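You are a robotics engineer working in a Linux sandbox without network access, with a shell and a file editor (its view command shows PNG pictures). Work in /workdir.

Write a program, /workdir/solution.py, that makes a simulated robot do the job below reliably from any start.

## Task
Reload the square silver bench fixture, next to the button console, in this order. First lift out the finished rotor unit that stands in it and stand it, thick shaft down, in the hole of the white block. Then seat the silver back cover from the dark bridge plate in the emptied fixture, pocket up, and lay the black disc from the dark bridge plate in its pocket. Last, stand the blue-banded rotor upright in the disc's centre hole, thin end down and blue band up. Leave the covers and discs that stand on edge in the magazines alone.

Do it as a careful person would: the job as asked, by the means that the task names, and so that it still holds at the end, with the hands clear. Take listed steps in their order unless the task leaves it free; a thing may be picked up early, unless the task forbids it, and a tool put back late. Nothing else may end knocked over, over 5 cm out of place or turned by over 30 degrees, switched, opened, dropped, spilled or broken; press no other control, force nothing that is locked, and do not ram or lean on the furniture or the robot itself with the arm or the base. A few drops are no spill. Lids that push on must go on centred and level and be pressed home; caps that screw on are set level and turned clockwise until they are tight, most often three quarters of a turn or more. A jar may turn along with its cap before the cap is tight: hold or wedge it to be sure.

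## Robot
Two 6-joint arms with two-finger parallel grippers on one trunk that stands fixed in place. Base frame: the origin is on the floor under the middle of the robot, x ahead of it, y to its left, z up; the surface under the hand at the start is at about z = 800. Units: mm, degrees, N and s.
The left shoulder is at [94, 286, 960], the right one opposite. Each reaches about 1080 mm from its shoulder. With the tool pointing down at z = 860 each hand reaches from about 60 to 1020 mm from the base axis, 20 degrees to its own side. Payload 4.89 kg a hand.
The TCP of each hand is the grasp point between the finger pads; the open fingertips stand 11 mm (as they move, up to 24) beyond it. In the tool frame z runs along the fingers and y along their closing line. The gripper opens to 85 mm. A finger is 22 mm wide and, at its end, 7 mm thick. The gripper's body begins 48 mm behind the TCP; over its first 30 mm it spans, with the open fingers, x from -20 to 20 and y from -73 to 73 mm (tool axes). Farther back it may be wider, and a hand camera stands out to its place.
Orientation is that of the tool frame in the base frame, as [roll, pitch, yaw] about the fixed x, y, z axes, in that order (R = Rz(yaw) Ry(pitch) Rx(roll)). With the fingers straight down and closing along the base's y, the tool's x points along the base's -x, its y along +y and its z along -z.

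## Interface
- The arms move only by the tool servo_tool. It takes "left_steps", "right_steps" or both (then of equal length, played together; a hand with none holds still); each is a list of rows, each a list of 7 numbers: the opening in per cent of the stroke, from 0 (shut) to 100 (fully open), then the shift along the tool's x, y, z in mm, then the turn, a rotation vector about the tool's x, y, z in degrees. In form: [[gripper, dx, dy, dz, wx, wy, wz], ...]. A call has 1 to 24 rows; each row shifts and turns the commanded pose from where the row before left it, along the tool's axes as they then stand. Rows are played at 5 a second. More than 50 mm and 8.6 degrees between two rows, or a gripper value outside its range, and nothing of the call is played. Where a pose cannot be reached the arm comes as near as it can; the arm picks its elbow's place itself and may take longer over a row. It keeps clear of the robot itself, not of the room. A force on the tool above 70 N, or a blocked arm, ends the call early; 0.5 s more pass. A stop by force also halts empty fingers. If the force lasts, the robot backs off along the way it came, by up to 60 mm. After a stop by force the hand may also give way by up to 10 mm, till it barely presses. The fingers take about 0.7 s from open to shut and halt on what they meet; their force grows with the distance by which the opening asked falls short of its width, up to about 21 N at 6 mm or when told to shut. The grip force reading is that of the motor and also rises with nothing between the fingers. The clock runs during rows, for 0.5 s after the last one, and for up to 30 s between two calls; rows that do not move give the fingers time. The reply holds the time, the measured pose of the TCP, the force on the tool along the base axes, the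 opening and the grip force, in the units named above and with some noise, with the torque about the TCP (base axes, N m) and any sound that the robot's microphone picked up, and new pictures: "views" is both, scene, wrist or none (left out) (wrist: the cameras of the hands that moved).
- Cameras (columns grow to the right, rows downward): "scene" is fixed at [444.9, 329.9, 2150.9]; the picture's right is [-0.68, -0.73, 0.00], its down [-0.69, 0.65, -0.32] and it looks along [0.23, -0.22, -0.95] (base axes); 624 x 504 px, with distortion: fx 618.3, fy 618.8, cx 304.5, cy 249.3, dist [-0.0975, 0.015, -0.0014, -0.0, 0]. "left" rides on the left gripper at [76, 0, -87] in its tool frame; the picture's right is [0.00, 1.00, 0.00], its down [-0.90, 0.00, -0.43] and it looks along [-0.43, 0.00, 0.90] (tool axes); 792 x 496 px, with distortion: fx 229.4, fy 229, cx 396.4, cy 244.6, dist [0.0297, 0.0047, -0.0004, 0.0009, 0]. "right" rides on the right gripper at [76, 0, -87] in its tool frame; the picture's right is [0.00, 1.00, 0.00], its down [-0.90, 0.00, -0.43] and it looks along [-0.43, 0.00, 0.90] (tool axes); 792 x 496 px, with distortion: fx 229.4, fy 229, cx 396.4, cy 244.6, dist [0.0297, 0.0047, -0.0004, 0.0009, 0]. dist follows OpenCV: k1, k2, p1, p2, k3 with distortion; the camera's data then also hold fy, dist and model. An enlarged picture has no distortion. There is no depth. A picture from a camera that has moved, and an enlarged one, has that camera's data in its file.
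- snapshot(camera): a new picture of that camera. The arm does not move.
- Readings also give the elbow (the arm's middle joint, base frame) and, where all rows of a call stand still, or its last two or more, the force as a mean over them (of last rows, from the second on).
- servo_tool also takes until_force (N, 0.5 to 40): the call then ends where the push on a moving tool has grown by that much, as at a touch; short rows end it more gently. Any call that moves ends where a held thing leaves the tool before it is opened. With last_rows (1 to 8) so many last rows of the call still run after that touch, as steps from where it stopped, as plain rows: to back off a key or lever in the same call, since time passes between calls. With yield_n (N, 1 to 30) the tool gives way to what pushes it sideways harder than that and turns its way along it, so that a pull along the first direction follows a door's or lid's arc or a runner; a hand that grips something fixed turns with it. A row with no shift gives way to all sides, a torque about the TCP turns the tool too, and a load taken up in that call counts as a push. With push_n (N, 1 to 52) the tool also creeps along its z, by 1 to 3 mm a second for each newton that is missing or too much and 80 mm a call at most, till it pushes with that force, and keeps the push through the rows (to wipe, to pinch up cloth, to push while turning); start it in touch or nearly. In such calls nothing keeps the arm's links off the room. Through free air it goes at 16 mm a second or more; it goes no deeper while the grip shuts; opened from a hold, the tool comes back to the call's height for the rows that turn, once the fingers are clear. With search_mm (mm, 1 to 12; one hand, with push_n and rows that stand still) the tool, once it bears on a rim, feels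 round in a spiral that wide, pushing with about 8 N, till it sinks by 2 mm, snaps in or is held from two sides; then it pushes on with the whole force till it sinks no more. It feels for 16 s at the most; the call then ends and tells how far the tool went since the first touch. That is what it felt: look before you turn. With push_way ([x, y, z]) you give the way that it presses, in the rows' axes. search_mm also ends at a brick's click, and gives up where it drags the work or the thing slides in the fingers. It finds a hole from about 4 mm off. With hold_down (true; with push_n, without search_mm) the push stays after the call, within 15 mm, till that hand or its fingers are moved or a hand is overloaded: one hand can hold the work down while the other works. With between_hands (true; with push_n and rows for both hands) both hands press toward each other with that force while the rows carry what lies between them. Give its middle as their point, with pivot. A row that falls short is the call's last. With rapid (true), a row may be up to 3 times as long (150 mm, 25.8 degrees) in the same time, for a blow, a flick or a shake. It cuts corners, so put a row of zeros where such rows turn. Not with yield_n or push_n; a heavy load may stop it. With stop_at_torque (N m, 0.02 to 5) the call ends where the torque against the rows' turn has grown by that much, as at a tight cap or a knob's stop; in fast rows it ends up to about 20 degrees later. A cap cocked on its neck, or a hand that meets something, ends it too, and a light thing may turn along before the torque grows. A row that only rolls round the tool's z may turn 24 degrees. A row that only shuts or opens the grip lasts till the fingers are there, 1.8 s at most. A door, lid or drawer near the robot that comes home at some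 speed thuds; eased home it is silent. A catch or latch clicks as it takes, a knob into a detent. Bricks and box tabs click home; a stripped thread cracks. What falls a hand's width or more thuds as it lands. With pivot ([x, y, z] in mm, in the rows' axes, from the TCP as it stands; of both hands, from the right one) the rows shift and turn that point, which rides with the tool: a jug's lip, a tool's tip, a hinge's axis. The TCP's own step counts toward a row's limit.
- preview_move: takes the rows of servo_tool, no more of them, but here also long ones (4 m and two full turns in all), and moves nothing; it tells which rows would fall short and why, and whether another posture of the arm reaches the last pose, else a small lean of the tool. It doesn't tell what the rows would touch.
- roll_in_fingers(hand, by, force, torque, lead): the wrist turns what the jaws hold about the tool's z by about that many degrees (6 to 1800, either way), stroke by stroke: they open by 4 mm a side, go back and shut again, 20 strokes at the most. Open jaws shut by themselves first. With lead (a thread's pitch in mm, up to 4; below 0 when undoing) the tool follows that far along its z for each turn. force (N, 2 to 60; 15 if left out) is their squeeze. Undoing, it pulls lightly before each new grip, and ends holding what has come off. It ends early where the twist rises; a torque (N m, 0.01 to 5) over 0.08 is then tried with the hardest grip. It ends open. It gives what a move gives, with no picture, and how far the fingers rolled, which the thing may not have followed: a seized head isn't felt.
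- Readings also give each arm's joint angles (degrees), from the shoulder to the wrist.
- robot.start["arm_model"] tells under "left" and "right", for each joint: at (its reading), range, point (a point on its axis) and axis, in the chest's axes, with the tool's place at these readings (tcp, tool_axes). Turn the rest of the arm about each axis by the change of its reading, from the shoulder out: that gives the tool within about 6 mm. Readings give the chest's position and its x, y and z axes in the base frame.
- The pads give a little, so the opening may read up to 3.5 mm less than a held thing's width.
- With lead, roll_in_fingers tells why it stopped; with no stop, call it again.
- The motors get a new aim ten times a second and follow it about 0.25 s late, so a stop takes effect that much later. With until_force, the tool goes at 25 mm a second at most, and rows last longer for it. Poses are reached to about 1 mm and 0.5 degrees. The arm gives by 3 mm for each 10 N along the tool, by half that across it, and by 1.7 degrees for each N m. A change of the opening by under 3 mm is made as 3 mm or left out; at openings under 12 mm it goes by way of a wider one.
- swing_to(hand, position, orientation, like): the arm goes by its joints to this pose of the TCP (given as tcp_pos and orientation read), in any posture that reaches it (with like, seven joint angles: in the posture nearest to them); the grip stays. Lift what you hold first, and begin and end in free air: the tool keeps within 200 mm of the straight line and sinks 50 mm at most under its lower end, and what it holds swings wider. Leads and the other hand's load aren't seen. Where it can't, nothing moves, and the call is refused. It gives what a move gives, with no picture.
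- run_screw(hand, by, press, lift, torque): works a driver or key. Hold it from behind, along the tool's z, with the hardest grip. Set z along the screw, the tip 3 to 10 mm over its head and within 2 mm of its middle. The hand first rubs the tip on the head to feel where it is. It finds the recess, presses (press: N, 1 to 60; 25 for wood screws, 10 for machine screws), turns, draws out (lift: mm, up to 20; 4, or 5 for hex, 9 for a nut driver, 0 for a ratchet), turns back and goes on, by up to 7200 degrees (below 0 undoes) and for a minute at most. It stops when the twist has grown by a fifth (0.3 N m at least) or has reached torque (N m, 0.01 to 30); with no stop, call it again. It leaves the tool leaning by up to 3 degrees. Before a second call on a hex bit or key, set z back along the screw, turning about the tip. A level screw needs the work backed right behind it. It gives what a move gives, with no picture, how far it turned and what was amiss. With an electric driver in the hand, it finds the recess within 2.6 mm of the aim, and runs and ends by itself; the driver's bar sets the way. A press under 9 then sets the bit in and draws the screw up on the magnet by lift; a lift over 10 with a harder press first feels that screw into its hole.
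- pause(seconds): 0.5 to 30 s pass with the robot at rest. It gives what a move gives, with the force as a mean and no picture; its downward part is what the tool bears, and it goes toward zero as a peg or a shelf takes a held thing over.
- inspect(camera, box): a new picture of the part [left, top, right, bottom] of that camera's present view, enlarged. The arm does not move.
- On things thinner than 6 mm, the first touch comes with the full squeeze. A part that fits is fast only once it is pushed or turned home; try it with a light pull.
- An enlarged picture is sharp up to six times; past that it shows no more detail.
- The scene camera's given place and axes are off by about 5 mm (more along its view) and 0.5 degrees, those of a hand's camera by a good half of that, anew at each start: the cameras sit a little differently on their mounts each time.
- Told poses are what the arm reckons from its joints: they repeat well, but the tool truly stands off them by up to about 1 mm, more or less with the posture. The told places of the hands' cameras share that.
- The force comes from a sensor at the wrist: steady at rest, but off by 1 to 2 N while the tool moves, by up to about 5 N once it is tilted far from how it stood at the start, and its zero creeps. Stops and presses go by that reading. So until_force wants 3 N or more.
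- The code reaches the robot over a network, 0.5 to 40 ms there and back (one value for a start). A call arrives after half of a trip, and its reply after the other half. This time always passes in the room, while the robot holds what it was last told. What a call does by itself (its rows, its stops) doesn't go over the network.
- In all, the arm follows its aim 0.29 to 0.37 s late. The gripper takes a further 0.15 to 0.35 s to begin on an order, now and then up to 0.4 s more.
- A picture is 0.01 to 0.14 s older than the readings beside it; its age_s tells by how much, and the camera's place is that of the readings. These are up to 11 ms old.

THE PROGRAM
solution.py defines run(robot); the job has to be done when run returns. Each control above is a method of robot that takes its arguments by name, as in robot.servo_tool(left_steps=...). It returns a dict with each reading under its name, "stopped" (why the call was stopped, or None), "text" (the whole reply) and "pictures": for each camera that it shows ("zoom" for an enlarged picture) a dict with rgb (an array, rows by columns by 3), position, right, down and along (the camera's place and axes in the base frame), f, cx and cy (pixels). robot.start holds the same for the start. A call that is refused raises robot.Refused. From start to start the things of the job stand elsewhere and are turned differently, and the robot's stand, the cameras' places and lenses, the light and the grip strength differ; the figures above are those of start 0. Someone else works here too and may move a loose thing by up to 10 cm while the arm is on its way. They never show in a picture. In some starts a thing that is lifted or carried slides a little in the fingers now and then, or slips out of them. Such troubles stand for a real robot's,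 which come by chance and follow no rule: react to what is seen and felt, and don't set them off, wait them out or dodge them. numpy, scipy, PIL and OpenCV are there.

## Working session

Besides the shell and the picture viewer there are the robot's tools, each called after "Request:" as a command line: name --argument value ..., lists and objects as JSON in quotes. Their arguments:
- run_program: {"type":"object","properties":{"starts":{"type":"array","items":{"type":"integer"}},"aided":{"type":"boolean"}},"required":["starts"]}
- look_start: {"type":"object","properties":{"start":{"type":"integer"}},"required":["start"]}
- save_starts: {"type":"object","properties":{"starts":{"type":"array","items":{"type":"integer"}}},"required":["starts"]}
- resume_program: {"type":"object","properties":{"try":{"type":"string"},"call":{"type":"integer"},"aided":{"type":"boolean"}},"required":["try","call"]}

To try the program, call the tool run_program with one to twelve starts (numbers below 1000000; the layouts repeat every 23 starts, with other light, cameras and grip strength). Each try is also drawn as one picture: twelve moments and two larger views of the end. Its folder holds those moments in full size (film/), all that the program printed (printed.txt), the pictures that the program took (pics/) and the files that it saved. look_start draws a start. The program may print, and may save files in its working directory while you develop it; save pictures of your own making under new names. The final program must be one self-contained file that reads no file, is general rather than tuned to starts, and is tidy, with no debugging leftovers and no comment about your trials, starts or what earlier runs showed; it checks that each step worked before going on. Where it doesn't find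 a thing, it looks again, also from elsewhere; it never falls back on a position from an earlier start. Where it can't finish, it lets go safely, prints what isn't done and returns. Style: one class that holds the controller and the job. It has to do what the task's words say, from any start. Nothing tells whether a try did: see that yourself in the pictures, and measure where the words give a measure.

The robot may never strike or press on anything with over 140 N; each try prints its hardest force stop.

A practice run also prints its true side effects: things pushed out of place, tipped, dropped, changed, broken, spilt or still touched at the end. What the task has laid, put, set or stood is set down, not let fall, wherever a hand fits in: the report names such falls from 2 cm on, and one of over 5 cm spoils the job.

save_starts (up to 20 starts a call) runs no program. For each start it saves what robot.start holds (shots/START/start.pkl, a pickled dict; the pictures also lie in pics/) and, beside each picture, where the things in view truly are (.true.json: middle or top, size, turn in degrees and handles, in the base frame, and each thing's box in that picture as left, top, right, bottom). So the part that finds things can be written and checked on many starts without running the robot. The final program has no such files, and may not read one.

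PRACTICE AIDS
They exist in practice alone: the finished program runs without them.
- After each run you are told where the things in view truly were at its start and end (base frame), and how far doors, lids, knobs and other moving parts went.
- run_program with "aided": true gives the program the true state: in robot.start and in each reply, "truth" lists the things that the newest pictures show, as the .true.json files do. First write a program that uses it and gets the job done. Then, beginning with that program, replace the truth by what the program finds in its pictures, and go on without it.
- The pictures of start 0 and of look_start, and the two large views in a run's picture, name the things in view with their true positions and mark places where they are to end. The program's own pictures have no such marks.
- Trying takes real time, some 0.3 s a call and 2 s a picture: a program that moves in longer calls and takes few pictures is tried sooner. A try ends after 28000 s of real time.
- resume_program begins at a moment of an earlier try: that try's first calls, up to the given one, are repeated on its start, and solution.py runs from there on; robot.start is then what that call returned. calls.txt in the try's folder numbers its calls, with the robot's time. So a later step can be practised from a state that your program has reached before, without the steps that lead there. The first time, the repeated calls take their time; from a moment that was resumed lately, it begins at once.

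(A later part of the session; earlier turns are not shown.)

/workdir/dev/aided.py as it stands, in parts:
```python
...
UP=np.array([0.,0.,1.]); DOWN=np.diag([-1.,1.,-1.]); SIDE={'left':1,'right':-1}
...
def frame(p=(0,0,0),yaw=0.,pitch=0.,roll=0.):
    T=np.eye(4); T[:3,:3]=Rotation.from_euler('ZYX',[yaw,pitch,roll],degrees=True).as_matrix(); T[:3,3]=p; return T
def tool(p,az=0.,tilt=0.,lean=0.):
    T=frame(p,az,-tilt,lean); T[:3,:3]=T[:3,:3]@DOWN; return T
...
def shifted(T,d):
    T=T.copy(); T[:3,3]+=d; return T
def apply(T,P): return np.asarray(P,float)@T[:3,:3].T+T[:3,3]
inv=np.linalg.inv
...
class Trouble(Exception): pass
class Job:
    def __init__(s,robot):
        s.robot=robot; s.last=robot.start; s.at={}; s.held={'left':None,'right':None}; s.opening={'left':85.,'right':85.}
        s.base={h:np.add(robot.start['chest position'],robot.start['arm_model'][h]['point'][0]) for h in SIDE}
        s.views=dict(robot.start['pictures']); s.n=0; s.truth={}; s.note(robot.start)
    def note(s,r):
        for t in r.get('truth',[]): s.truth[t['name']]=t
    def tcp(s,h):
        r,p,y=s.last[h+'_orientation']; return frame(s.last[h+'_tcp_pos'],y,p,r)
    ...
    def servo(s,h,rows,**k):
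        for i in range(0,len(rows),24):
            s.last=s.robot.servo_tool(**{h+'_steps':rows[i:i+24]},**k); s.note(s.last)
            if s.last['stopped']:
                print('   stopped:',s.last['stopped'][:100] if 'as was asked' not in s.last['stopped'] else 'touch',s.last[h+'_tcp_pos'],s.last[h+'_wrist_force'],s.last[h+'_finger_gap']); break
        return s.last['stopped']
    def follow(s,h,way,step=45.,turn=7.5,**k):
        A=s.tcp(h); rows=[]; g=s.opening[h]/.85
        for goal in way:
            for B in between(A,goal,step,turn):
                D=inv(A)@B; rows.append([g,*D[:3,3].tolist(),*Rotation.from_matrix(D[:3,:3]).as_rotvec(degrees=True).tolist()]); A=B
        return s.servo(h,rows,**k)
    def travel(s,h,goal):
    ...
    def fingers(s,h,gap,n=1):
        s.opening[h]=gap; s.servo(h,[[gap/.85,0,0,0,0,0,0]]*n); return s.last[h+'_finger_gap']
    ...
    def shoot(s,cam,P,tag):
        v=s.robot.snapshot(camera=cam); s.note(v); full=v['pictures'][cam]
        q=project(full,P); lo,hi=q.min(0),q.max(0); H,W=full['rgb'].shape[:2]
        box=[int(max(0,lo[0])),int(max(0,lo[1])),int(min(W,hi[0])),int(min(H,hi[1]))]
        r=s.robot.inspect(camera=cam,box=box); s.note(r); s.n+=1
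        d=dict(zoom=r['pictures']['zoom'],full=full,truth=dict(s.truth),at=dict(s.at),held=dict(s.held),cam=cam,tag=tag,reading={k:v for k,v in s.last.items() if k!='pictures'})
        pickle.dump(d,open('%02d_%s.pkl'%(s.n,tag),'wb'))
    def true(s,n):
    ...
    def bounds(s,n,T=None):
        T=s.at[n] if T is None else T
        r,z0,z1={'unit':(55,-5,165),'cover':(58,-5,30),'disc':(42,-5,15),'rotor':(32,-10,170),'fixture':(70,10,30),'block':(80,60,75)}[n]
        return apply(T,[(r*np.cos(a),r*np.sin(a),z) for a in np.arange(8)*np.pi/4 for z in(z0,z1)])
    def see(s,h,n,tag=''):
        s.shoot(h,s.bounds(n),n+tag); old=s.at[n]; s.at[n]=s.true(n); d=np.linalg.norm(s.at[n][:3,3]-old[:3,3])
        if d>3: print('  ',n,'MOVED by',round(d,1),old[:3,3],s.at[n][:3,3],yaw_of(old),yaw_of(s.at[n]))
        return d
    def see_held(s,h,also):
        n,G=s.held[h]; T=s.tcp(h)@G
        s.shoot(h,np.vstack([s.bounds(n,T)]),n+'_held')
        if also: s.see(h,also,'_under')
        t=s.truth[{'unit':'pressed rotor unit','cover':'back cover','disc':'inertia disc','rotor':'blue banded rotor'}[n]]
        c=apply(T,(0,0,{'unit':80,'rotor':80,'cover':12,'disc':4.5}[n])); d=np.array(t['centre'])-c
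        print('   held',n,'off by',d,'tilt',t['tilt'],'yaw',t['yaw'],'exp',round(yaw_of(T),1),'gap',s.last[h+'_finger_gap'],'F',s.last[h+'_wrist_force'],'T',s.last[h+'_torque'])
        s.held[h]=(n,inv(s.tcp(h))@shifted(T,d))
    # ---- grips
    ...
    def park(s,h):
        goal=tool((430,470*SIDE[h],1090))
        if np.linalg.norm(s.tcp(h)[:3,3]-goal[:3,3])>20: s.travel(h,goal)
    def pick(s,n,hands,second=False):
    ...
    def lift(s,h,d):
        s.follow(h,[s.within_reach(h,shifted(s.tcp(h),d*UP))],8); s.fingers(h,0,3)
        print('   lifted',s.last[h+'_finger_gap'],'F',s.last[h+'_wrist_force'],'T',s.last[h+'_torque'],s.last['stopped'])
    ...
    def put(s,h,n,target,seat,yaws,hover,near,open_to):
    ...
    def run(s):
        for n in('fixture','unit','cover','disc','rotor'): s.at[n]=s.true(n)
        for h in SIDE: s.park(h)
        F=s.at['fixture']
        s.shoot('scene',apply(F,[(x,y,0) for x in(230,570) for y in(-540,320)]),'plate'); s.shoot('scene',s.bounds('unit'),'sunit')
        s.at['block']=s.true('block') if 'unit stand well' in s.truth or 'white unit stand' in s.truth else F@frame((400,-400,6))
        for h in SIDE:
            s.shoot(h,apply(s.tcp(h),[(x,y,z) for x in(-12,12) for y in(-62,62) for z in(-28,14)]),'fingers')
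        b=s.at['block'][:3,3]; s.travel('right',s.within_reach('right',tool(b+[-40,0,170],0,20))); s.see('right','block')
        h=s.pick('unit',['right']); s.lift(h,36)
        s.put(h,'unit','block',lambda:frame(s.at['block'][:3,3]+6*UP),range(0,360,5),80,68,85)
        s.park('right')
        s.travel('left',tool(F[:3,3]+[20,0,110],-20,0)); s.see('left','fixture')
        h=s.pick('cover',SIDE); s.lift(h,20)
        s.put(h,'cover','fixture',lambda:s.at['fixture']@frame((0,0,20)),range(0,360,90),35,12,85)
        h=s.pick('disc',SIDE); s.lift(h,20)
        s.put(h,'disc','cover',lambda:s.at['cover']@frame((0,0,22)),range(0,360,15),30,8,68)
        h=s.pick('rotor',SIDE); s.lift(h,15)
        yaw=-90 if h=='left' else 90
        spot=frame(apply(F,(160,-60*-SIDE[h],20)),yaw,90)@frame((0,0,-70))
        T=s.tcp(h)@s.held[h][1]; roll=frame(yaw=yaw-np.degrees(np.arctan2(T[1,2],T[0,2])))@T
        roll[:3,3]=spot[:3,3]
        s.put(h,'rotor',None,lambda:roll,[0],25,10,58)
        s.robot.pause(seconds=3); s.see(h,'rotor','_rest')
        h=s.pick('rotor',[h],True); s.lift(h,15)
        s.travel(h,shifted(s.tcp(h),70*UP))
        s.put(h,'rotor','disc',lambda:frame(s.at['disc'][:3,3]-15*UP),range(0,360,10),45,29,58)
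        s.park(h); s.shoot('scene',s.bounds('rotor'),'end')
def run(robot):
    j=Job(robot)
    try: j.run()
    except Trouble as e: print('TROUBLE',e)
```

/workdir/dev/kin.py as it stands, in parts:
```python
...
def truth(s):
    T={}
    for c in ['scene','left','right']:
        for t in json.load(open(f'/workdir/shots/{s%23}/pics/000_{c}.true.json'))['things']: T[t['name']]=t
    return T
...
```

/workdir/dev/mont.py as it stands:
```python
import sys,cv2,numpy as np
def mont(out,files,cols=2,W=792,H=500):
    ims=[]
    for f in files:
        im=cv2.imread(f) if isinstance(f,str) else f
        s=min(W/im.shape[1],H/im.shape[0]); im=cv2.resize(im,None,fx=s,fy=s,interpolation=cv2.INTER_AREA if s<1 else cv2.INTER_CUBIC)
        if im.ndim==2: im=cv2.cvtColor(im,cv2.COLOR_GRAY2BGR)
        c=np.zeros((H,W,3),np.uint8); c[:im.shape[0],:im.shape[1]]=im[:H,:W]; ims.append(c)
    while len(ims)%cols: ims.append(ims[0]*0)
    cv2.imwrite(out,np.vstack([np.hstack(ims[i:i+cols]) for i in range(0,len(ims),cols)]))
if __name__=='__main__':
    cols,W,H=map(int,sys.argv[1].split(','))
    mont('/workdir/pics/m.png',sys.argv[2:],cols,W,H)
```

View /workdir/runs/006_start0/film.png

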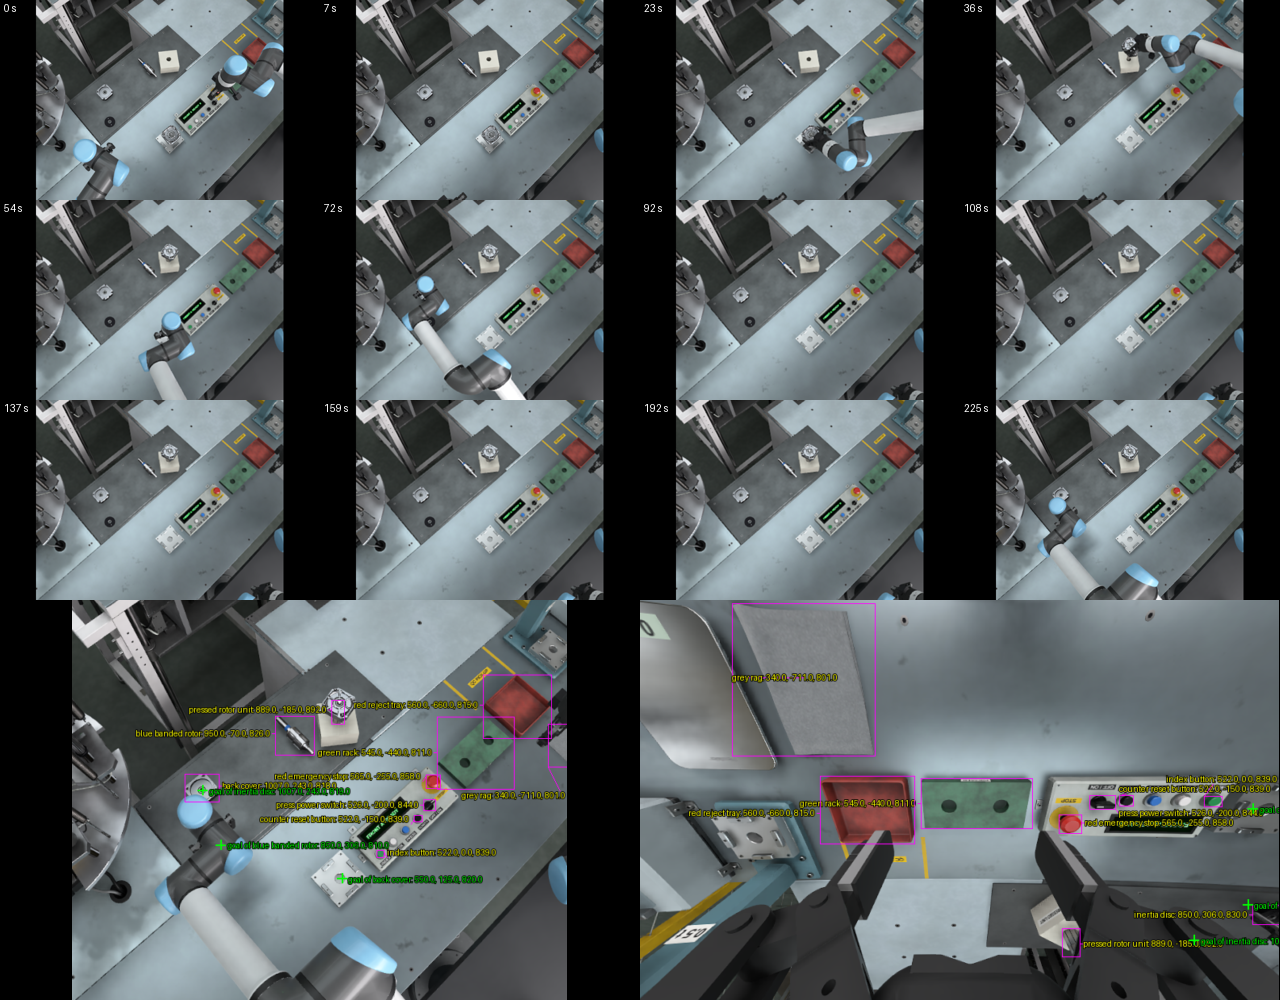

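```bash
cd /workdir; ls runs/006_start0 runs/006_start0/film | tr '\n' ' '; cat > dev/zv.py <<'E'
import sys,pickle,cv2; sys.path.insert(0,'/workdir/dev')
from mont import mont
cols,W,H=map(int,sys.argv[1].split(','))
ims=[]
for f in sys.argv[2:]:
    k='zoom'
    if f.endswith(':f'): f=f[:-2]; k='full'
    im=pickle.load(open(f,'rb'))[k]['rgb'][...,::-1].copy(); cv2.putText(im,f[-32:],(5,20),0,.7,(0,255,255),2); ims.append(im)
mont('/workdir/pics/m.png',ims,cols,W,H)
E
cd runs/005_start0; python3 ../../dev/zv.py 4,480,302 $(ls [0-9]*.pkl | head -28)
```

```text
runs/006_start0: 01_plate.pkl 02_sunit.pkl 03_fingers.pkl 04_fingers.pkl 05_block.pkl 06_unit_far.pkl 07_unit_near.pkl 08_unit_in.pkl 09_unit_held.pkl 10_block_under.pkl 11_unit_held.pkl 12_unit_put.pkl 13_fixture.pkl 14_cover_far.pkl 15_cover_near.pkl 16_cover_in.pkl 17_cover_held.pkl 18_fixture_under.pkl 19_cover_held.pkl 20_cover_put.pkl 21_disc_far.pkl 22_disc_near.pkl 23_disc_in.pkl calls.txt film film.png pics printed.txt solution.py  runs/006_start0/film: 00_0s.png 01_7s.png 02_23s.png 03_36s.png 04_54s.png 05_72s.png 06_92s.png 07_108s.png 08_137s.png 09_159s.png 10_192s.png 11_225s.png 
```

View /workdir/pics/m.png

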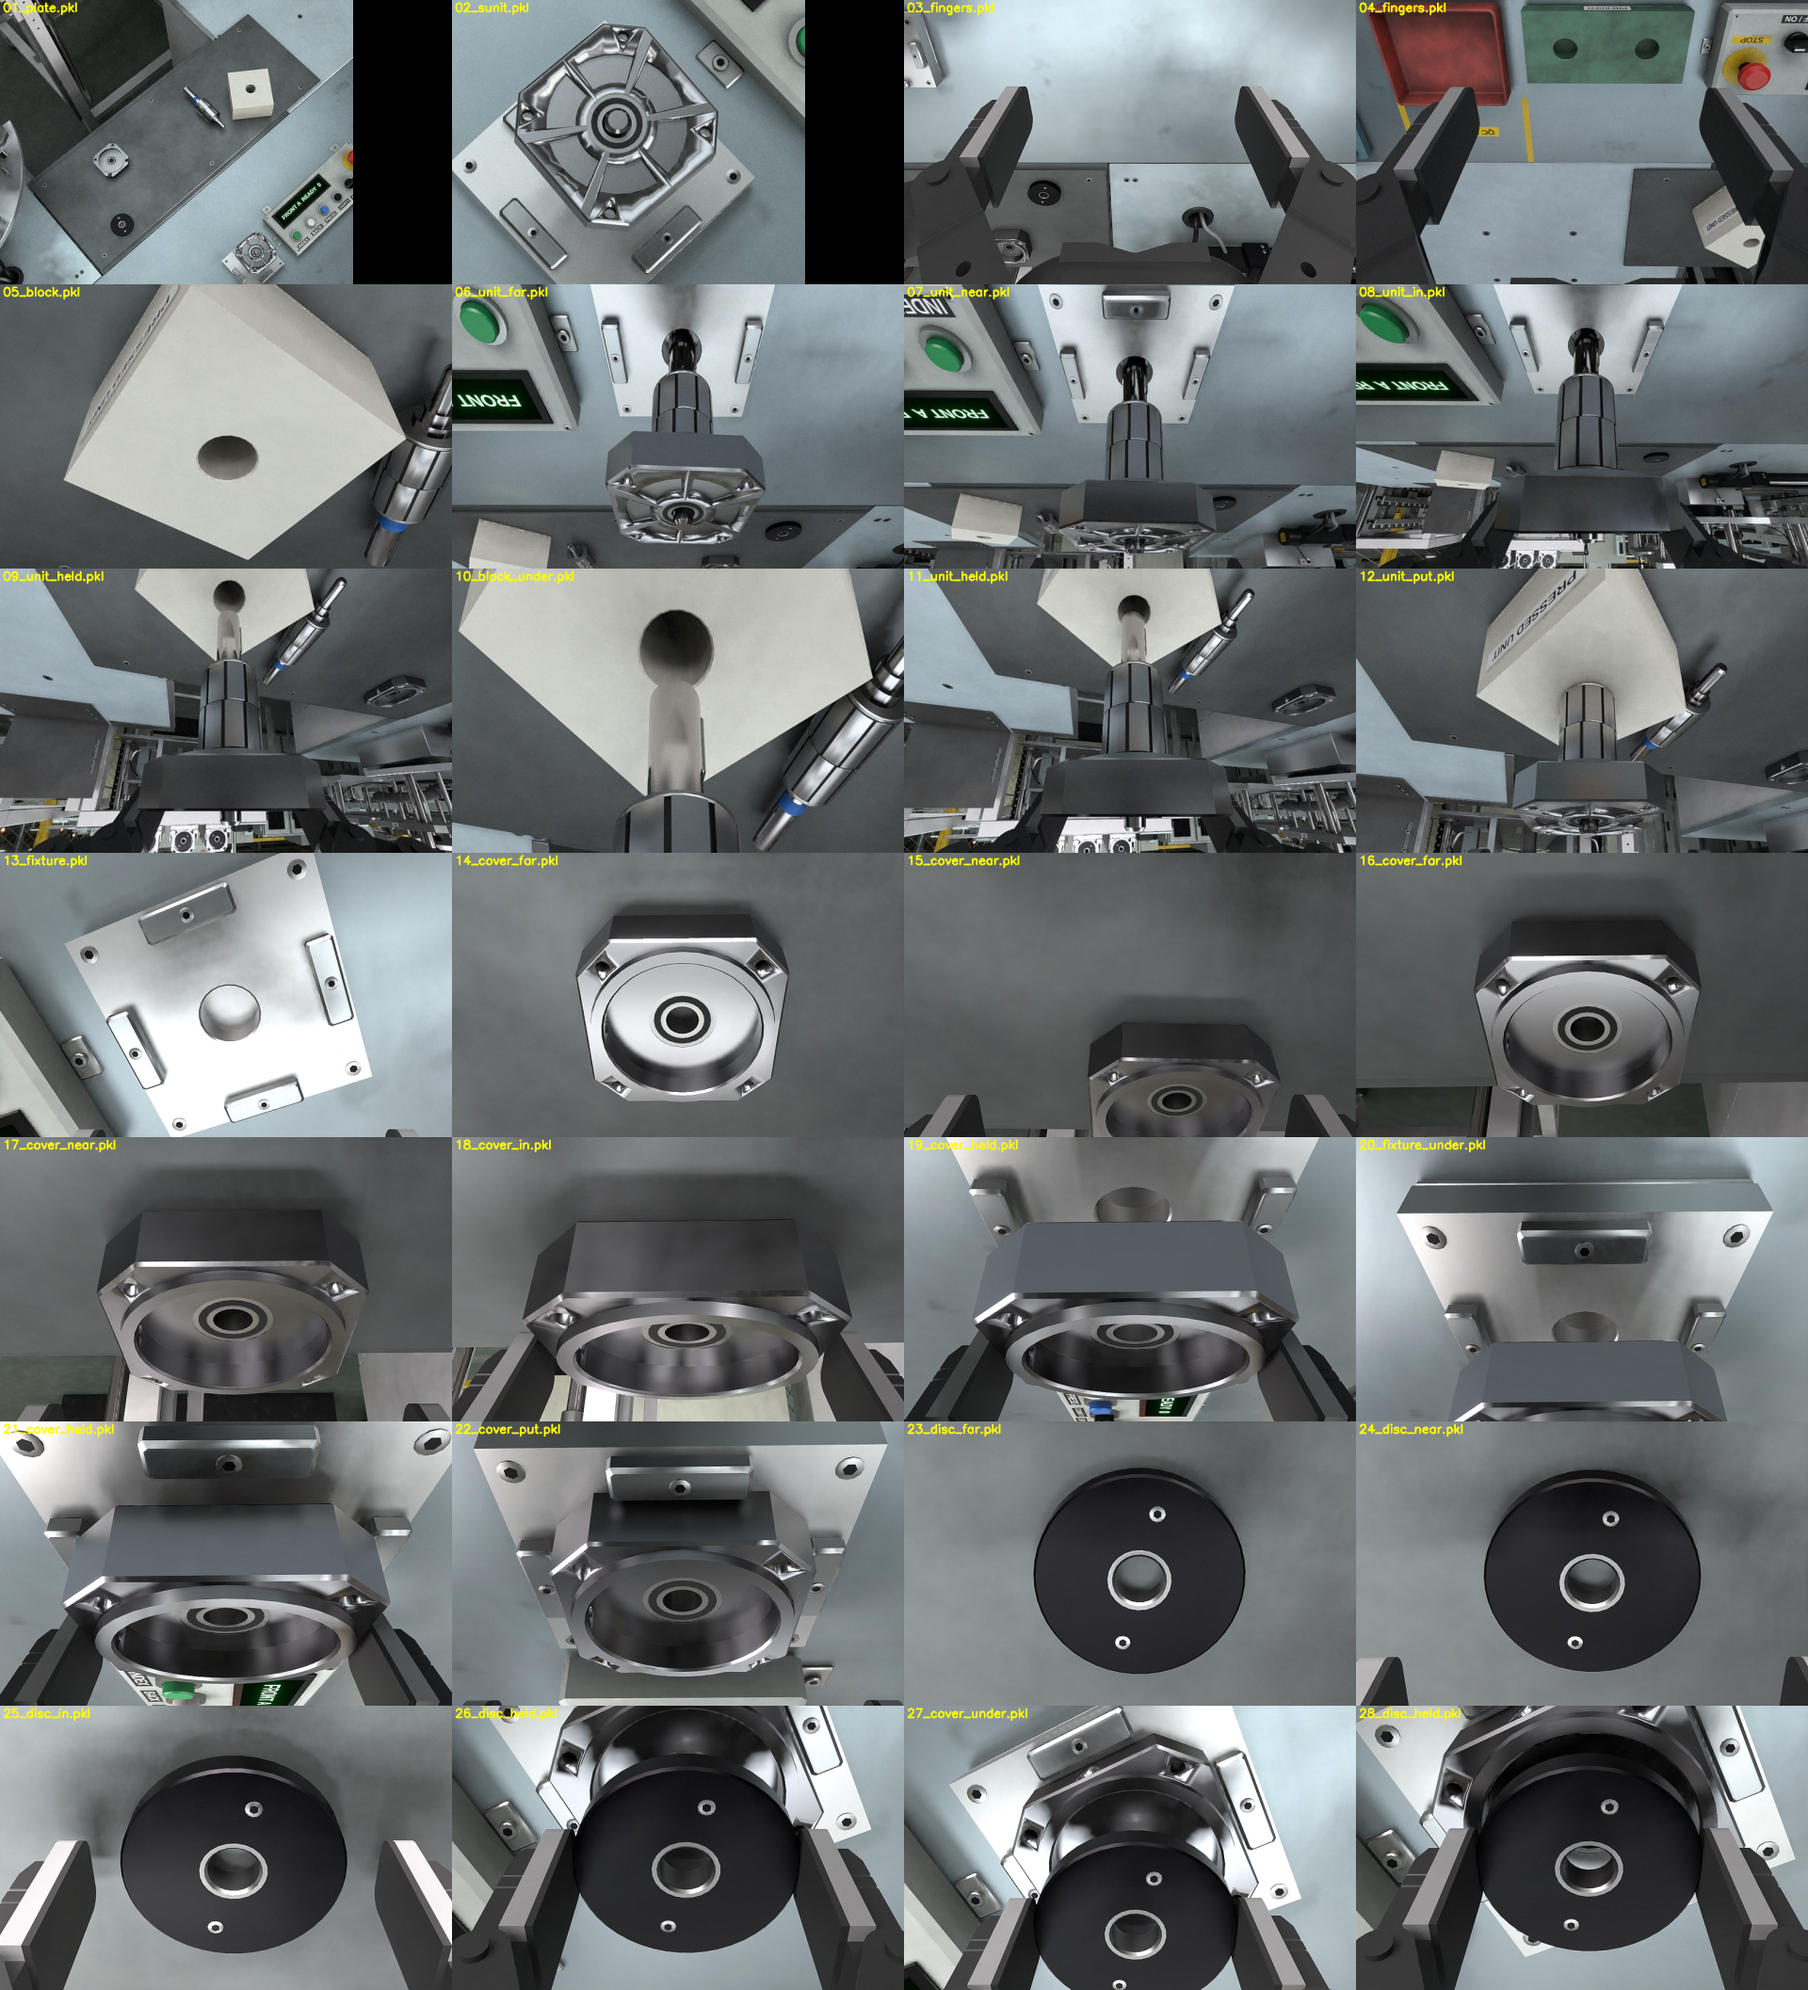

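```bash
cd /workdir; python3 - <<'E'
s=open('dev/aided.py').read()
s=s.replace("class Job:","class Lost(Exception): pass\nclass Job:")
s=s.replace("""s.last[h+'_wrist_force'],s.last[h+'_finger_gap']); break
""","""s.last[h+'_wrist_force'],s.last[h+'_finger_gap'])
                if 'left the tool' in s.last['stopped']: raise Lost(h)
                break
""")
i=s.index("        h=s.pick('unit',['right'])"); j=s.index("        s.park(h); s.shoot('scene'")
s=s[:i]+'''        def unit_():
            h=s.pick('unit',['right']); s.lift(h,36)
            s.put(h,'unit','block',lambda:frame(s.at['block'][:3,3]+6*UP),range(0,360,5),80,68,85)
        def cover_():
            h=s.pick('cover',SIDE); s.lift(h,20)
            s.put(h,'cover','fixture',lambda:s.at['fixture']@frame((0,0,20)),range(0,360,90),35,12,85)
        def disc_():
            h=s.pick('disc',SIDE); s.lift(h,20)
            s.put(h,'disc','cover',lambda:s.at['cover']@frame((0,0,22)),range(0,360,15),30,8,68)
        def fetch_():
            h=s.pick('rotor',SIDE); s.lift(h,15)
            yaw=-90 if h=='left' else 90
            spot=frame(apply(F,(160,60*SIDE[h],20)),yaw,90)@frame((0,0,-70))
            T=s.tcp(h)@s.held[h][1]; roll=frame(yaw=yaw-np.degrees(np.arctan2(T[1,2],T[0,2])))@T
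            roll[:3,3]=spot[:3,3]
            s.put(h,'rotor',None,lambda:roll,[0],25,10,56)
            s.robot.pause(seconds=3); s.see(h,'rotor','_rest')
        def rotor_():
            h=s.pick('rotor',SIDE,True); s.lift(h,15)
            s.travel(h,shifted(s.tcp(h),70*UP))
            s.put(h,'rotor','disc',lambda:frame(s.at['disc'][:3,3]-15*UP),range(0,360,10),45,29,56)
        for f in (unit_,cover_,disc_,fetch_,rotor_):
            if f==cover_:
                s.park('right'); s.travel('left',tool(F[:3,3]+[20,0,110],-20,0)); s.see('left','fixture')
            for _ in range(3):
                try: f(); break
                except Lost as e:
                    h=e.args[0]; n,G=s.held[h]; print('LOST',n,'t',s.last['t'],'at',(s.tcp(h)@G)[:3,3]); s.held[h]=None
                    s.fingers(h,85); s.shoot(h,s.bounds(n,s.tcp(h)@G),n+'_lost'); s.follow(h,[s.tcp(h)@frame((0,0,-80))]); s.at.pop(n); s.park(h)
                    s.shoot('scene',apply(F,[(x,y,0) for x in(-100,570) for y in(-540,320)]),'plate')
                    s.at[n]=s.true(n); t=s.truth[{'unit':'pressed rotor unit','cover':'back cover','disc':'inertia disc','rotor':'blue banded rotor'}[n]]; print('   LIES',t)
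                    if n!='rotor' and t['tilt']>10: raise Trouble('fallen')
        for h in SIDE: s.park(h)
'''+s[j:]
s=s.replace("        s.held[h]=(n,inv(s.tcp(h))@shifted(T,d))","        if np.linalg.norm(d)>25: raise Lost(h)\n        s.held[h]=(n,inv(s.tcp(h))@shifted(T,d))")
s=s.replace("    j=Job(robot)\n","    j=Job(robot)\n    global print\n    f=open('log.txt','w'); print=lambda *a: (f.write(' '.join(map(str,a))+'\\n'),f.flush())\n")
open('dev/aided.py','w').write(s)
E
cp dev/aided.py solution.py
```

```text
(no output)
```

Request:
run_program --starts '[0,1,2,4,5,7]' --aided true

```text
start 0: the program ran to its end; ended at 63 s after 71 calls; force stops 0; side effects: none; picture: runs/007_start0/film.png
truly, at the start (base frame, mm): pressed rotor unit middle [550.0, 125.0, 884.0], turned -90.0 degrees; unit stand well top [889.0, -185.0, 812.0], turned -36.0 degrees; back cover middle [1004.0, 216.0, 818.0], turned -179.0 degrees; bench fixture nest top [550.0, 125.0, 820.0], turned -90.0 degrees; inertia disc middle [850.0, 306.0, 810.0], turned -64.0 degrees; back cover pocket top [1004.0, 216.0, 819.0], turned 169.0 degrees; blue banded rotor middle [950.0, -70.0, 826.0], turned -90.0 degrees; inertia disc bore top [850.0, 306.0, 791.0], turned -76.0 degrees; press power switch middle [526.0, -200.0, 844.0], turned to 90.0 degrees (shut 0.0, open 90.0); counter reset button middle [522.0, -150.0, 839.0], slid to -0.0 (shut 0.0, open 4.0); red emergency stop middle [565.0, -255.0, 858.0], slid to 0.0 (shut 0.0, open 8.0); press button middle [522.0, -100.0, 839.0], slid to -0.0 (shut 0.0, open 4.0); back button middle [522.0, -50.0, 839.0], slid to -0.0 (shut 0.0, open 4.0); index button middle [522.0, 0.0, 839.0], slid to -0.0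 (shut 0.0, open 4.0); back cover of the pressed unit middle [550.0, 125.0, 947.0], turned to 0.0 degrees (shut 0.0, open 360.0); green rack middle [545.0, -440.0, 811.0], turned -90.0 degrees
truly, at the end (base frame, mm): pressed rotor unit middle [625.0, 105.0, 837.0], turned -82.0 degrees; unit stand well top [889.0, -185.0, 812.0], turned -36.0 degrees; back cover middle [1004.0, 216.0, 818.0], turned -179.0 degrees; bench fixture nest top [550.0, 125.0, 820.0], turned -90.0 degrees; inertia disc middle [850.0, 306.0, 810.0], turned -64.0 degrees; back cover pocket top [1004.0, 216.0, 819.0], turned 169.0 degrees; blue banded rotor middle [950.0, -70.0, 826.0], turned -90.0 degrees; inertia disc bore top [850.0, 306.0, 791.0], turned -76.0 degrees; green rack middle [545.0, -440.0, 811.0], turned -90.0 degrees; red emergency stop middle [565.0, -255.0, 858.0], slid to 0.0 (shut 0.0, open 8.0); red reject tray middle [560.0, -660.0, 815.0], turned -90.0 degrees; press power switch middle [526.0, -200.0, 844.0], turned to 90.0 degrees (shut 0.0, open 90.0); grey rag middle [340.0, -711.0, 801.0], its own corners [[238.0, -636.0, 801.0], [239.0, -640.0, 803.0], [440.0, -640.0, 802.0], [439.0, -639.0, 801.0]], 52% lying open; counter reset button middle [522.0, -150.0, 839.0], slid to -0.0 (shut 0.0, open 4.0)
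truly, parts that move: press power switch turns from 0 (shut) to 90 (open) degrees: 90 at the start, 90 to 90 on the way, 90 at the end; counter reset button slides from 0 (shut) to 4 (open) mm: -0 at the start, -0 to -0 on the way, -0 at the end; red emergency stop slides from 0 (shut) to 8 (open) mm: 0 at the start, 0 to 0 on the way, 0 at the end; press button slides from 0 (shut) to 4 (open) mm: -0 at the start, -0 to -0 on the way, -0 at the end; back button slides from 0 (shut) to 4 (open) mm: -0 at the start, -0 to -0 on the way, -0 at the end; index button slides from 0 (shut) to 4 (open) mm: -0 at the start, -0 to -0 on the way, -0 at the end; back cover of the pressed unit turns from 0 (shut) to 360 (open) degrees: 0 at the start, -93 to 2.6 on the way, -60 at the end

start 1: the program ran to its end; ended at 258 s after 250 calls; force stops 0; side effects: none; picture: runs/007_start1/film.png
truly, at the start (base frame, mm): pressed rotor unit middle [550.0, 25.0, 884.0], turned -90.0 degrees; unit stand well top [1037.0, -329.0, 812.0], turned -63.0 degrees; back cover middle [1033.0, 95.0, 818.0], turned -38.0 degrees; bench fixture nest top [550.0, 25.0, 820.0], turned -90.0 degrees; inertia disc middle [1010.0, 257.0, 810.0], turned 34.0 degrees; back cover pocket top [1033.0, 95.0, 819.0], turned -50.0 degrees; blue banded rotor middle [950.0, -170.0, 826.0], turned -90.0 degrees; inertia disc bore top [1010.0, 257.0, 791.0], turned 22.0 degrees; back cover of the pressed unit middle [550.0, 25.0, 947.0], turned to 0.0 degrees (shut 0.0, open 360.0); press button middle [522.0, -200.0, 839.0], slid to -0.0 (shut 0.0, open 4.0); back button middle [522.0, -150.0, 839.0], slid to -0.0 (shut 0.0, open 4.0); counter reset button middle [522.0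, -250.0, 839.0], slid to -0.0 (shut 0.0, open 4.0); index button middle [522.0, -100.0, 839.0], slid to -0.0 (shut 0.0, open 4.0); press power switch middle [526.0, -300.0, 844.0], turned to 90.0 degrees (shut 0.0, open 90.0); red emergency stop middle [565.0, -355.0, 858.0], slid to 0.0 (shut 0.0, open 8.0)
truly, at the end (base frame, mm): pressed rotor unit middle [1038.0, -328.0, 892.0], turned -86.0 degrees; back cover middle [549.0, 25.0, 832.0], turned 0.0 degrees; bench fixture nest top [550.0, 25.0, 820.0], turned -90.0 degrees; inertia disc middle [548.0, 25.0, 837.0], turned -16.0 degrees; back cover pocket top [549.0, 25.0, 833.0], turned -12.0 degrees; blue banded rotor middle [549.0, 26.0, 898.0], turned -49.0 degrees; inertia disc bore top [548.0, 25.0, 818.0], turned -28.0 degrees; red emergency stop middle [565.0, -355.0, 858.0], slid to 0.0 (shut 0.0, open 8.0); green rack middle [545.0, -540.0, 811.0], turned -90.0 degrees; press power switch middle [526.0, -300.0, 844.0], turned to 90.0 degrees (shut 0.0, open 90.0); counter reset button middle [522.0, -250.0, 839.0], slid to -0.0 (shut 0.0, open 4.0); press button middle [522.0, -200.0, 839.0], slid to -0.0 (shut 0.0, open 4.0); back button middle [522.0, -150.0, 839.0], slid to -0.0 (shut 0.0, open 4.0); rotor middle [552.0, 810.0, 884.0], turned -16.0 degrees; red reject tray middle [560.0, -760.0, 815.0], turned -90.0 degrees; rotor middle [627.0, 810.0, 884.0], turned 95.0 degrees
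truly, parts that move: back cover of the pressed unit turns from 0 (shut) to 360 (open) degrees: 0 at the start, 0 to 3.7 on the way, 3.7 at the end; press button slides from 0 (shut) to 4 (open) mm: -0 at the start, -0 to -0 on the way, -0 at the end; back button slides from 0 (shut) to 4 (open) mm: -0 at the start, -0 to -0 on the way, -0 at the end; counter reset button slides from 0 (shut) to 4 (open) mm: -0 at the start, -0 to -0 on the way, -0 at the end; index button slides from 0 (shut) to 4 (open) mm: -0 at the start, -0 to -0 on the way, -0 at the end; press power switch turns from 0 (shut) to 90 (open) degrees: 90 at the start, 90 to 90 on the way, 90 at the end; red emergency stop slides from 0 (shut) to 8 (open) mm: 0 at the start, 0 to 0 on the way, 0 at the end; turntable turns from 0 (shut) to 360 (open) degrees: -0 at the start, -0 to -0 on the way, -0 at the end

start 2: the program ran to its end; ended at 206 s after 210 calls; force stops 0; side effects: none; picture: runs/007_start2/film.png
truly, at the start (base frame, mm): pressed rotor unit middle [550.0, 175.0, 884.0], turned -90.0 degrees; unit stand well top [978.0, -204.0, 812.0], turned -158.0 degrees; back cover middle [944.0, 176.0, 818.0], turned -112.0 degrees; bench fixture nest top [550.0, 175.0, 820.0], turned -90.0 degrees; inertia disc middle [858.0, 345.0, 810.0], turned -119.0 degrees; back cover pocket top [944.0, 176.0, 819.0], turned -124.0 degrees; blue banded rotor middle [950.0, -20.0, 826.0], turned -90.0 degrees; inertia disc bore top [858.0, 345.0, 791.0], turned -131.0 degrees; back cover of the pressed unit middle [550.0, 175.0, 947.0], turned to 0.0 degrees (shut 0.0, open 360.0); red emergency stop middle [565.0, -205.0, 858.0], slid to 0.0 (shut 0.0, open 8.0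); press power switch middle [526.0, -150.0, 844.0], turned to 90.0 degrees (shut 0.0, open 90.0); counter reset button middle [522.0, -100.0, 839.0], slid to -0.0 (shut 0.0, open 4.0); press button middle [522.0, -50.0, 839.0], slid to -0.0 (shut 0.0, open 4.0); back button middle [522.0, 0.0, 839.0], slid to -0.0 (shut 0.0, open 4.0); index button middle [522.0, 50.0, 839.0], slid to -0.0 (shut 0.0, open 4.0); green rack middle [545.0, -390.0, 811.0], turned -90.0 degrees
truly, at the end (base frame, mm): pressed rotor unit middle [978.0, -205.0, 892.0], turned -77.0 degrees; back cover middle [549.0, 175.0, 832.0], turned -90.0 degrees; bench fixture nest top [550.0, 175.0, 820.0], turned -90.0 degrees; inertia disc middle [549.0, 176.0, 837.0], turned -150.0 degrees; back cover pocket top [549.0, 175.0, 833.0], turned -102.0 degrees; blue banded rotor middle [670.0, 166.0, 821.0], turned -104.0 degrees; inertia disc bore top [549.0, 176.0, 818.0], turned -162.0 degrees; green rack middle [545.0, -390.0, 811.0], turned -90.0 degrees; red reject tray middle [560.0, -610.0, 815.0], turned -90.0 degrees; grey rag middle [340.0, -661.0, 801.0], its own corners [[238.0, -586.0, 801.0], [239.0, -590.0, 803.0], [440.0, -590.0, 802.0], [439.0, -589.0, 801.0]], 52% lying open; red emergency stop middle [565.0, -205.0, 858.0], slid to 0.0 (shut 0.0, open 8.0); press power switch middle [526.0, -150.0, 844.0], turned to 90.0 degrees (shut 0.0, open 90.0); arbor press ram middle [610.0, -850.0, 1123.0], slid to 0.0 (shut 0.0, open 39.0)
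truly, parts that move: back cover of the pressed unit turns from 0 (shut) to 360 (open) degrees: 0 at the start, 0 to 4.4 on the way, 4.4 at the end; red emergency stop slides from 0 (shut) to 8 (open) mm: 0 at the start, 0 to 0 on the way, 0 at the end; press power switch turns from 0 (shut) to 90 (open) degrees: 90 at the start, 90 to 90 on the way, 90 at the end; counter reset button slides from 0 (shut) to 4 (open) mm: -0 at the start, -0 to -0 on the way, -0 at the end; press button slides from 0 (shut) to 4 (open) mm: -0 at the start, -0 to -0 on the way, -0 at the end; back button slides from 0 (shut) to 4 (open) mm: -0 at the start, -0 to -0 on the way, -0 at the end; index button slides from 0 (shut) to 4 (open) mm: -0 at the start, -0 to -0 on the way, -0 at the end; arbor press ram slides from 0 (shut) to 39 (open) mm: 0 at the start, 0 to 0 on the way, 0 at the end

start 4: the program ran to its end; ended at 199 s after 213 calls; force stops 0; side effects: none; picture: runs/007_start4/film.png
truly, at the start (base frame, mm): pressed rotor unit middle [550.0, 225.0, 884.0], turned -90.0 degrees; unit stand well top [1048.0, -171.0, 812.0], turned 177.0 degrees; back cover middle [1022.0, 249.0, 818.0], turned 50.0 degrees; bench fixture nest top [550.0, 225.0, 820.0], turned -90.0 degrees; inertia disc middle [854.0, 99.0, 810.0], turned 172.0 degrees; back cover pocket top [1022.0, 249.0, 819.0], turned 38.0 degrees; blue banded rotor middle [950.0, 30.0, 826.0], turned -90.0 degrees; inertia disc bore top [854.0, 99.0, 791.0], turned 160.0 degrees; back cover of the pressed unit middle [550.0, 225.0, 947.0], turned to 0.0 degrees (shut 0.0, open 360.0); red emergency stop middle [565.0, -155.0, 858.0], slid to 0.0 (shut 0.0, open 8.0); press power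 switch middle [526.0, -100.0, 844.0], turned to 90.0 degrees (shut 0.0, open 90.0); counter reset button middle [522.0, -50.0, 839.0], slid to -0.0 (shut 0.0, open 4.0); press button middle [522.0, 0.0, 839.0], slid to -0.0 (shut 0.0, open 4.0); back button middle [522.0, 50.0, 839.0], slid to -0.0 (shut 0.0, open 4.0); index button middle [522.0, 100.0, 839.0], slid to -0.0 (shut 0.0, open 4.0); green rack middle [545.0, -340.0, 811.0], turned -90.0 degrees
truly, at the end (base frame, mm): pressed rotor unit middle [1048.0, -170.0, 892.0], turned -78.0 degrees; back cover middle [550.0, 225.0, 832.0], turned 91.0 degrees; bench fixture nest top [550.0, 225.0, 820.0], turned -90.0 degrees; inertia disc middle [550.0, 225.0, 837.0], turned -178.0 degrees; back cover pocket top [550.0, 225.0, 833.0], turned 79.0 degrees; blue banded rotor middle [666.0, 239.0, 821.0], turned -111.0 degrees; inertia disc bore top [550.0, 225.0, 818.0], turned 170.0 degrees; red reject tray middle [560.0, -560.0, 815.0], turned -90.0 degrees; green rack middle [545.0, -340.0, 811.0], turned -90.0 degrees; grey rag middle [340.0, -611.0, 801.0], its own corners [[238.0, -536.0, 801.0], [239.0, -540.0, 803.0], [440.0, -540.0, 802.0], [439.0, -539.0, 801.0]], 52% lying open; arbor press ram middle [610.0, -800.0, 1123.0], slid to 0.0 (shut 0.0, open 39.0); red emergency stop middle [565.0, -155.0, 858.0], slid to 0.0 (shut 0.0, open 8.0); bench scale middle [360.0, -800.0, 809.0], turned -90.0 degrees
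truly, parts that move: back cover of the pressed unit turns from 0 (shut) to 360 (open) degrees: 0 at the start, 0 to 4.5 on the way, 4.5 at the end; red emergency stop slides from 0 (shut) to 8 (open) mm: 0 at the start, 0 to 0 on the way, 0 at the end; press power switch turns from 0 (shut) to 90 (open) degrees: 90 at the start, 90 to 90 on the way, 90 at the end; counter reset button slides from 0 (shut) to 4 (open) mm: -0 at the start, -0 to -0 on the way, -0 at the end; press button slides from 0 (shut) to 4 (open) mm: -0 at the start, -0 to -0 on the way, -0 at the end; back button slides from 0 (shut) to 4 (open) mm: -0 at the start, -0 to -0 on the way, -0 at the end; index button slides from 0 (shut) to 4 (open) mm: -0 at the start, -0 to -0 on the way, -0 at the end; arbor press ram slides from 0 (shut) to 39 (open) mm: 0 at the start, 0 to 0 on the way, 0 at the end

start 5: the program ran to its end; ended at 27 s after 31 calls; force stops 0; side effects: pressed unit cover is still touched; picture: runs/007_start5/film.png
truly, at the start (base frame, mm): pressed rotor unit middle [650.0, 225.0, 884.0], turned -90.0 degrees; unit stand well top [1094.0, -232.0, 812.0], turned 88.0 degrees; back cover middle [1094.0, 416.0, 818.0], turned -57.0 degrees; bench fixture nest top [650.0, 225.0, 820.0], turned -90.0 degrees; inertia disc middle [941.0, 285.0, 810.0], turned -82.0 degrees; back cover pocket top [1094.0, 416.0, 819.0], turned -69.0 degrees; blue banded rotor middle [1050.0, 30.0, 826.0], turned -90.0 degrees; inertia disc bore top [941.0, 285.0, 791.0], turned -94.0 degrees; back cover of the pressed unit middle [650.0, 225.0, 947.0], turned to 0.0 degrees (shut 0.0, open 360.0); red emergency stop middle [665.0, -155.0, 858.0], slid to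 0.0 (shut 0.0, open 8.0); press power switch middle [626.0, -100.0, 844.0], turned to 90.0 degrees (shut 0.0, open 90.0); counter reset button middle [622.0, -50.0, 839.0], slid to -0.0 (shut 0.0, open 4.0); press button middle [622.0, 0.0, 839.0], slid to -0.0 (shut 0.0, open 4.0); back button middle [622.0, 50.0, 839.0], slid to -0.0 (shut 0.0, open 4.0); index button middle [622.0, 100.0, 839.0], slid to -0.0 (shut 0.0, open 4.0); green rack middle [645.0, -340.0, 811.0], turned -90.0 degrees
truly, at the end (base frame, mm): pressed rotor unit middle [650.0, 225.0, 920.0], turned -90.0 degrees; unit stand well top [1094.0, -232.0, 812.0], turned 88.0 degrees; back cover middle [1094.0, 416.0, 818.0], turned -57.0 degrees; bench fixture nest top [650.0, 225.0, 820.0], turned -90.0 degrees; inertia disc middle [941.0, 285.0, 810.0], turned -82.0 degrees; back cover pocket top [1094.0, 416.0, 819.0], turned -69.0 degrees; blue banded rotor middle [1050.0, 30.0, 826.0], turned -90.0 degrees; inertia disc bore top [941.0, 285.0, 791.0], turned -94.0 degrees; back cover of the pressed unit middle [650.0, 225.0, 982.0], turned to 2.0 degrees (shut 0.0, open 360.0); index button middle [622.0, 100.0, 839.0], slid to -0.0 (shut 0.0, open 4.0); back button middle [622.0, 50.0, 839.0], slid to -0.0 (shut 0.0, open 4.0); press button middle [622.0, 0.0, 839.0], slid to -0.0 (shut 0.0, open 4.0); counter reset button middle [622.0, -50.0, 839.0], slid to -0.0 (shut 0.0, open 4.0); press power switch middle [626.0, -100.0, 844.0], turned to 90.0 degrees (shut 0.0, open 90.0); red emergency stop middle [665.0, -155.0, 858.0], slid to 0.0 (shut 0.0, open 8.0)
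truly, parts that move: back cover of the pressed unit turns from 0 (shut) to 360 (open) degrees: 0 at the start, 0 to 2.1 on the way, 2 at the end; red emergency stop slides from 0 (shut) to 8 (open) mm: 0 at the start, 0 to 0 on the way, 0 at the end; press power switch turns from 0 (shut) to 90 (open) degrees: 90 at the start, 90 to 90 on the way, 90 at the end; counter reset button slides from 0 (shut) to 4 (open) mm: -0 at the start, -0 to -0 on the way, -0 at the end; press button slides from 0 (shut) to 4 (open) mm: -0 at the start, -0 to -0 on the way, -0 at the end; back button slides from 0 (shut) to 4 (open) mm: -0 at the start, -0 to -0 on the way, -0 at the end; index button slides from 0 (shut) to 4 (open) mm: -0 at the start, -0 to -0 on the way, -0 at the end

start 7: the program ran to its end; ended at 218 s after 224 calls; force stops 0; side effects: none; picture: runs/007_start7/film.png
truly, at the start (base frame, mm): pressed rotor unit middle [550.0, 75.0, 884.0], turned -90.0 degrees; unit stand well top [962.0, -270.0, 812.0], turned 60.0 degrees; back cover middle [1033.0, 180.0, 818.0], turned 3.0 degrees; bench fixture nest top [550.0, 75.0, 820.0], turned -90.0 degrees; inertia disc middle [923.0, 222.0, 810.0], turned -147.0 degrees; back cover pocket top [1033.0, 180.0, 819.0], turned -9.0 degrees; blue banded rotor middle [950.0, -120.0, 826.0], turned -90.0 degrees; inertia disc bore top [923.0, 222.0, 791.0], turned -159.0 degrees; press power switch middle [526.0, -250.0, 844.0], turned to 90.0 degrees (shut 0.0, open 90.0); counter reset button middle [522.0, -200.0, 839.0], slid to -0.0 (shut 0.0, open 4.0); red emergency stop middle [565.0, -305.0, 858.0], slid to 0.0 (shut 0.0, open 8.0); press button middle [522.0, -150.0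, 839.0], slid to -0.0 (shut 0.0, open 4.0); back cover of the pressed unit middle [550.0, 75.0, 947.0], turned to 0.0 degrees (shut 0.0, open 360.0); back button middle [522.0, -100.0, 839.0], slid to -0.0 (shut 0.0, open 4.0); index button middle [522.0, -50.0, 839.0], slid to -0.0 (shut 0.0, open 4.0); green rack middle [545.0, -490.0, 811.0], turned -90.0 degrees
truly, at the end (base frame, mm): pressed rotor unit middle [962.0, -270.0, 892.0], turned -82.0 degrees; back cover middle [550.0, 75.0, 832.0], turned 0.0 degrees; bench fixture nest top [550.0, 75.0, 820.0], turned -90.0 degrees; inertia disc middle [550.0, 75.0, 837.0], turned -180.0 degrees; back cover pocket top [550.0, 75.0, 833.0], turned -12.0 degrees; blue banded rotor middle [551.0, 74.0, 898.0], turned -49.0 degrees; inertia disc bore top [550.0, 75.0, 818.0], turned 168.0 degrees; green rack middle [545.0, -490.0, 811.0], turned -90.0 degrees; red emergency stop middle [565.0, -305.0, 858.0], slid to 0.0 (shut 0.0, open 8.0); press power switch middle [526.0, -250.0, 844.0], turned to 90.0 degrees (shut 0.0, open 90.0); counter reset button middle [522.0, -200.0, 839.0], slid to -0.0 (shut 0.0, open 4.0); red reject tray middle [560.0, -710.0, 815.0], turned -90.0 degrees; press button middle [522.0, -150.0, 839.0], slid to -0.0 (shut 0.0, open 4.0); grey rag middle [340.0, -761.0, 801.0], its own corners [[238.0, -686.0, 801.0], [239.0, -690.0, 803.0], [440.0, -690.0, 802.0], [439.0, -689.0, 801.0]], 52% lying open
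truly, parts that move: press power switch turns from 0 (shut) to 90 (open) degrees: 90 at the start, 90 to 90 on the way, 90 at the end; counter reset button slides from 0 (shut) to 4 (open) mm: -0 at the start, -0 to -0 on the way, -0 at the end; red emergency stop slides from 0 (shut) to 8 (open) mm: 0 at the start, 0 to 0 on the way, 0 at the end; press button slides from 0 (shut) to 4 (open) mm: -0 at the start, -0 to -0 on the way, -0 at the end; back cover of the pressed unit turns from 0 (shut) to 360 (open) degrees: 0 at the start, 0 to 5.4 on the way, 4.8 at the end; back button slides from 0 (shut) to 4 (open) mm: -0 at the start, -0 to -0 on the way, -0 at the end; index button slides from 0 (shut) to 4 (open) mm: -0 at the start, -0 to -0 on the way, -0 at the end
```

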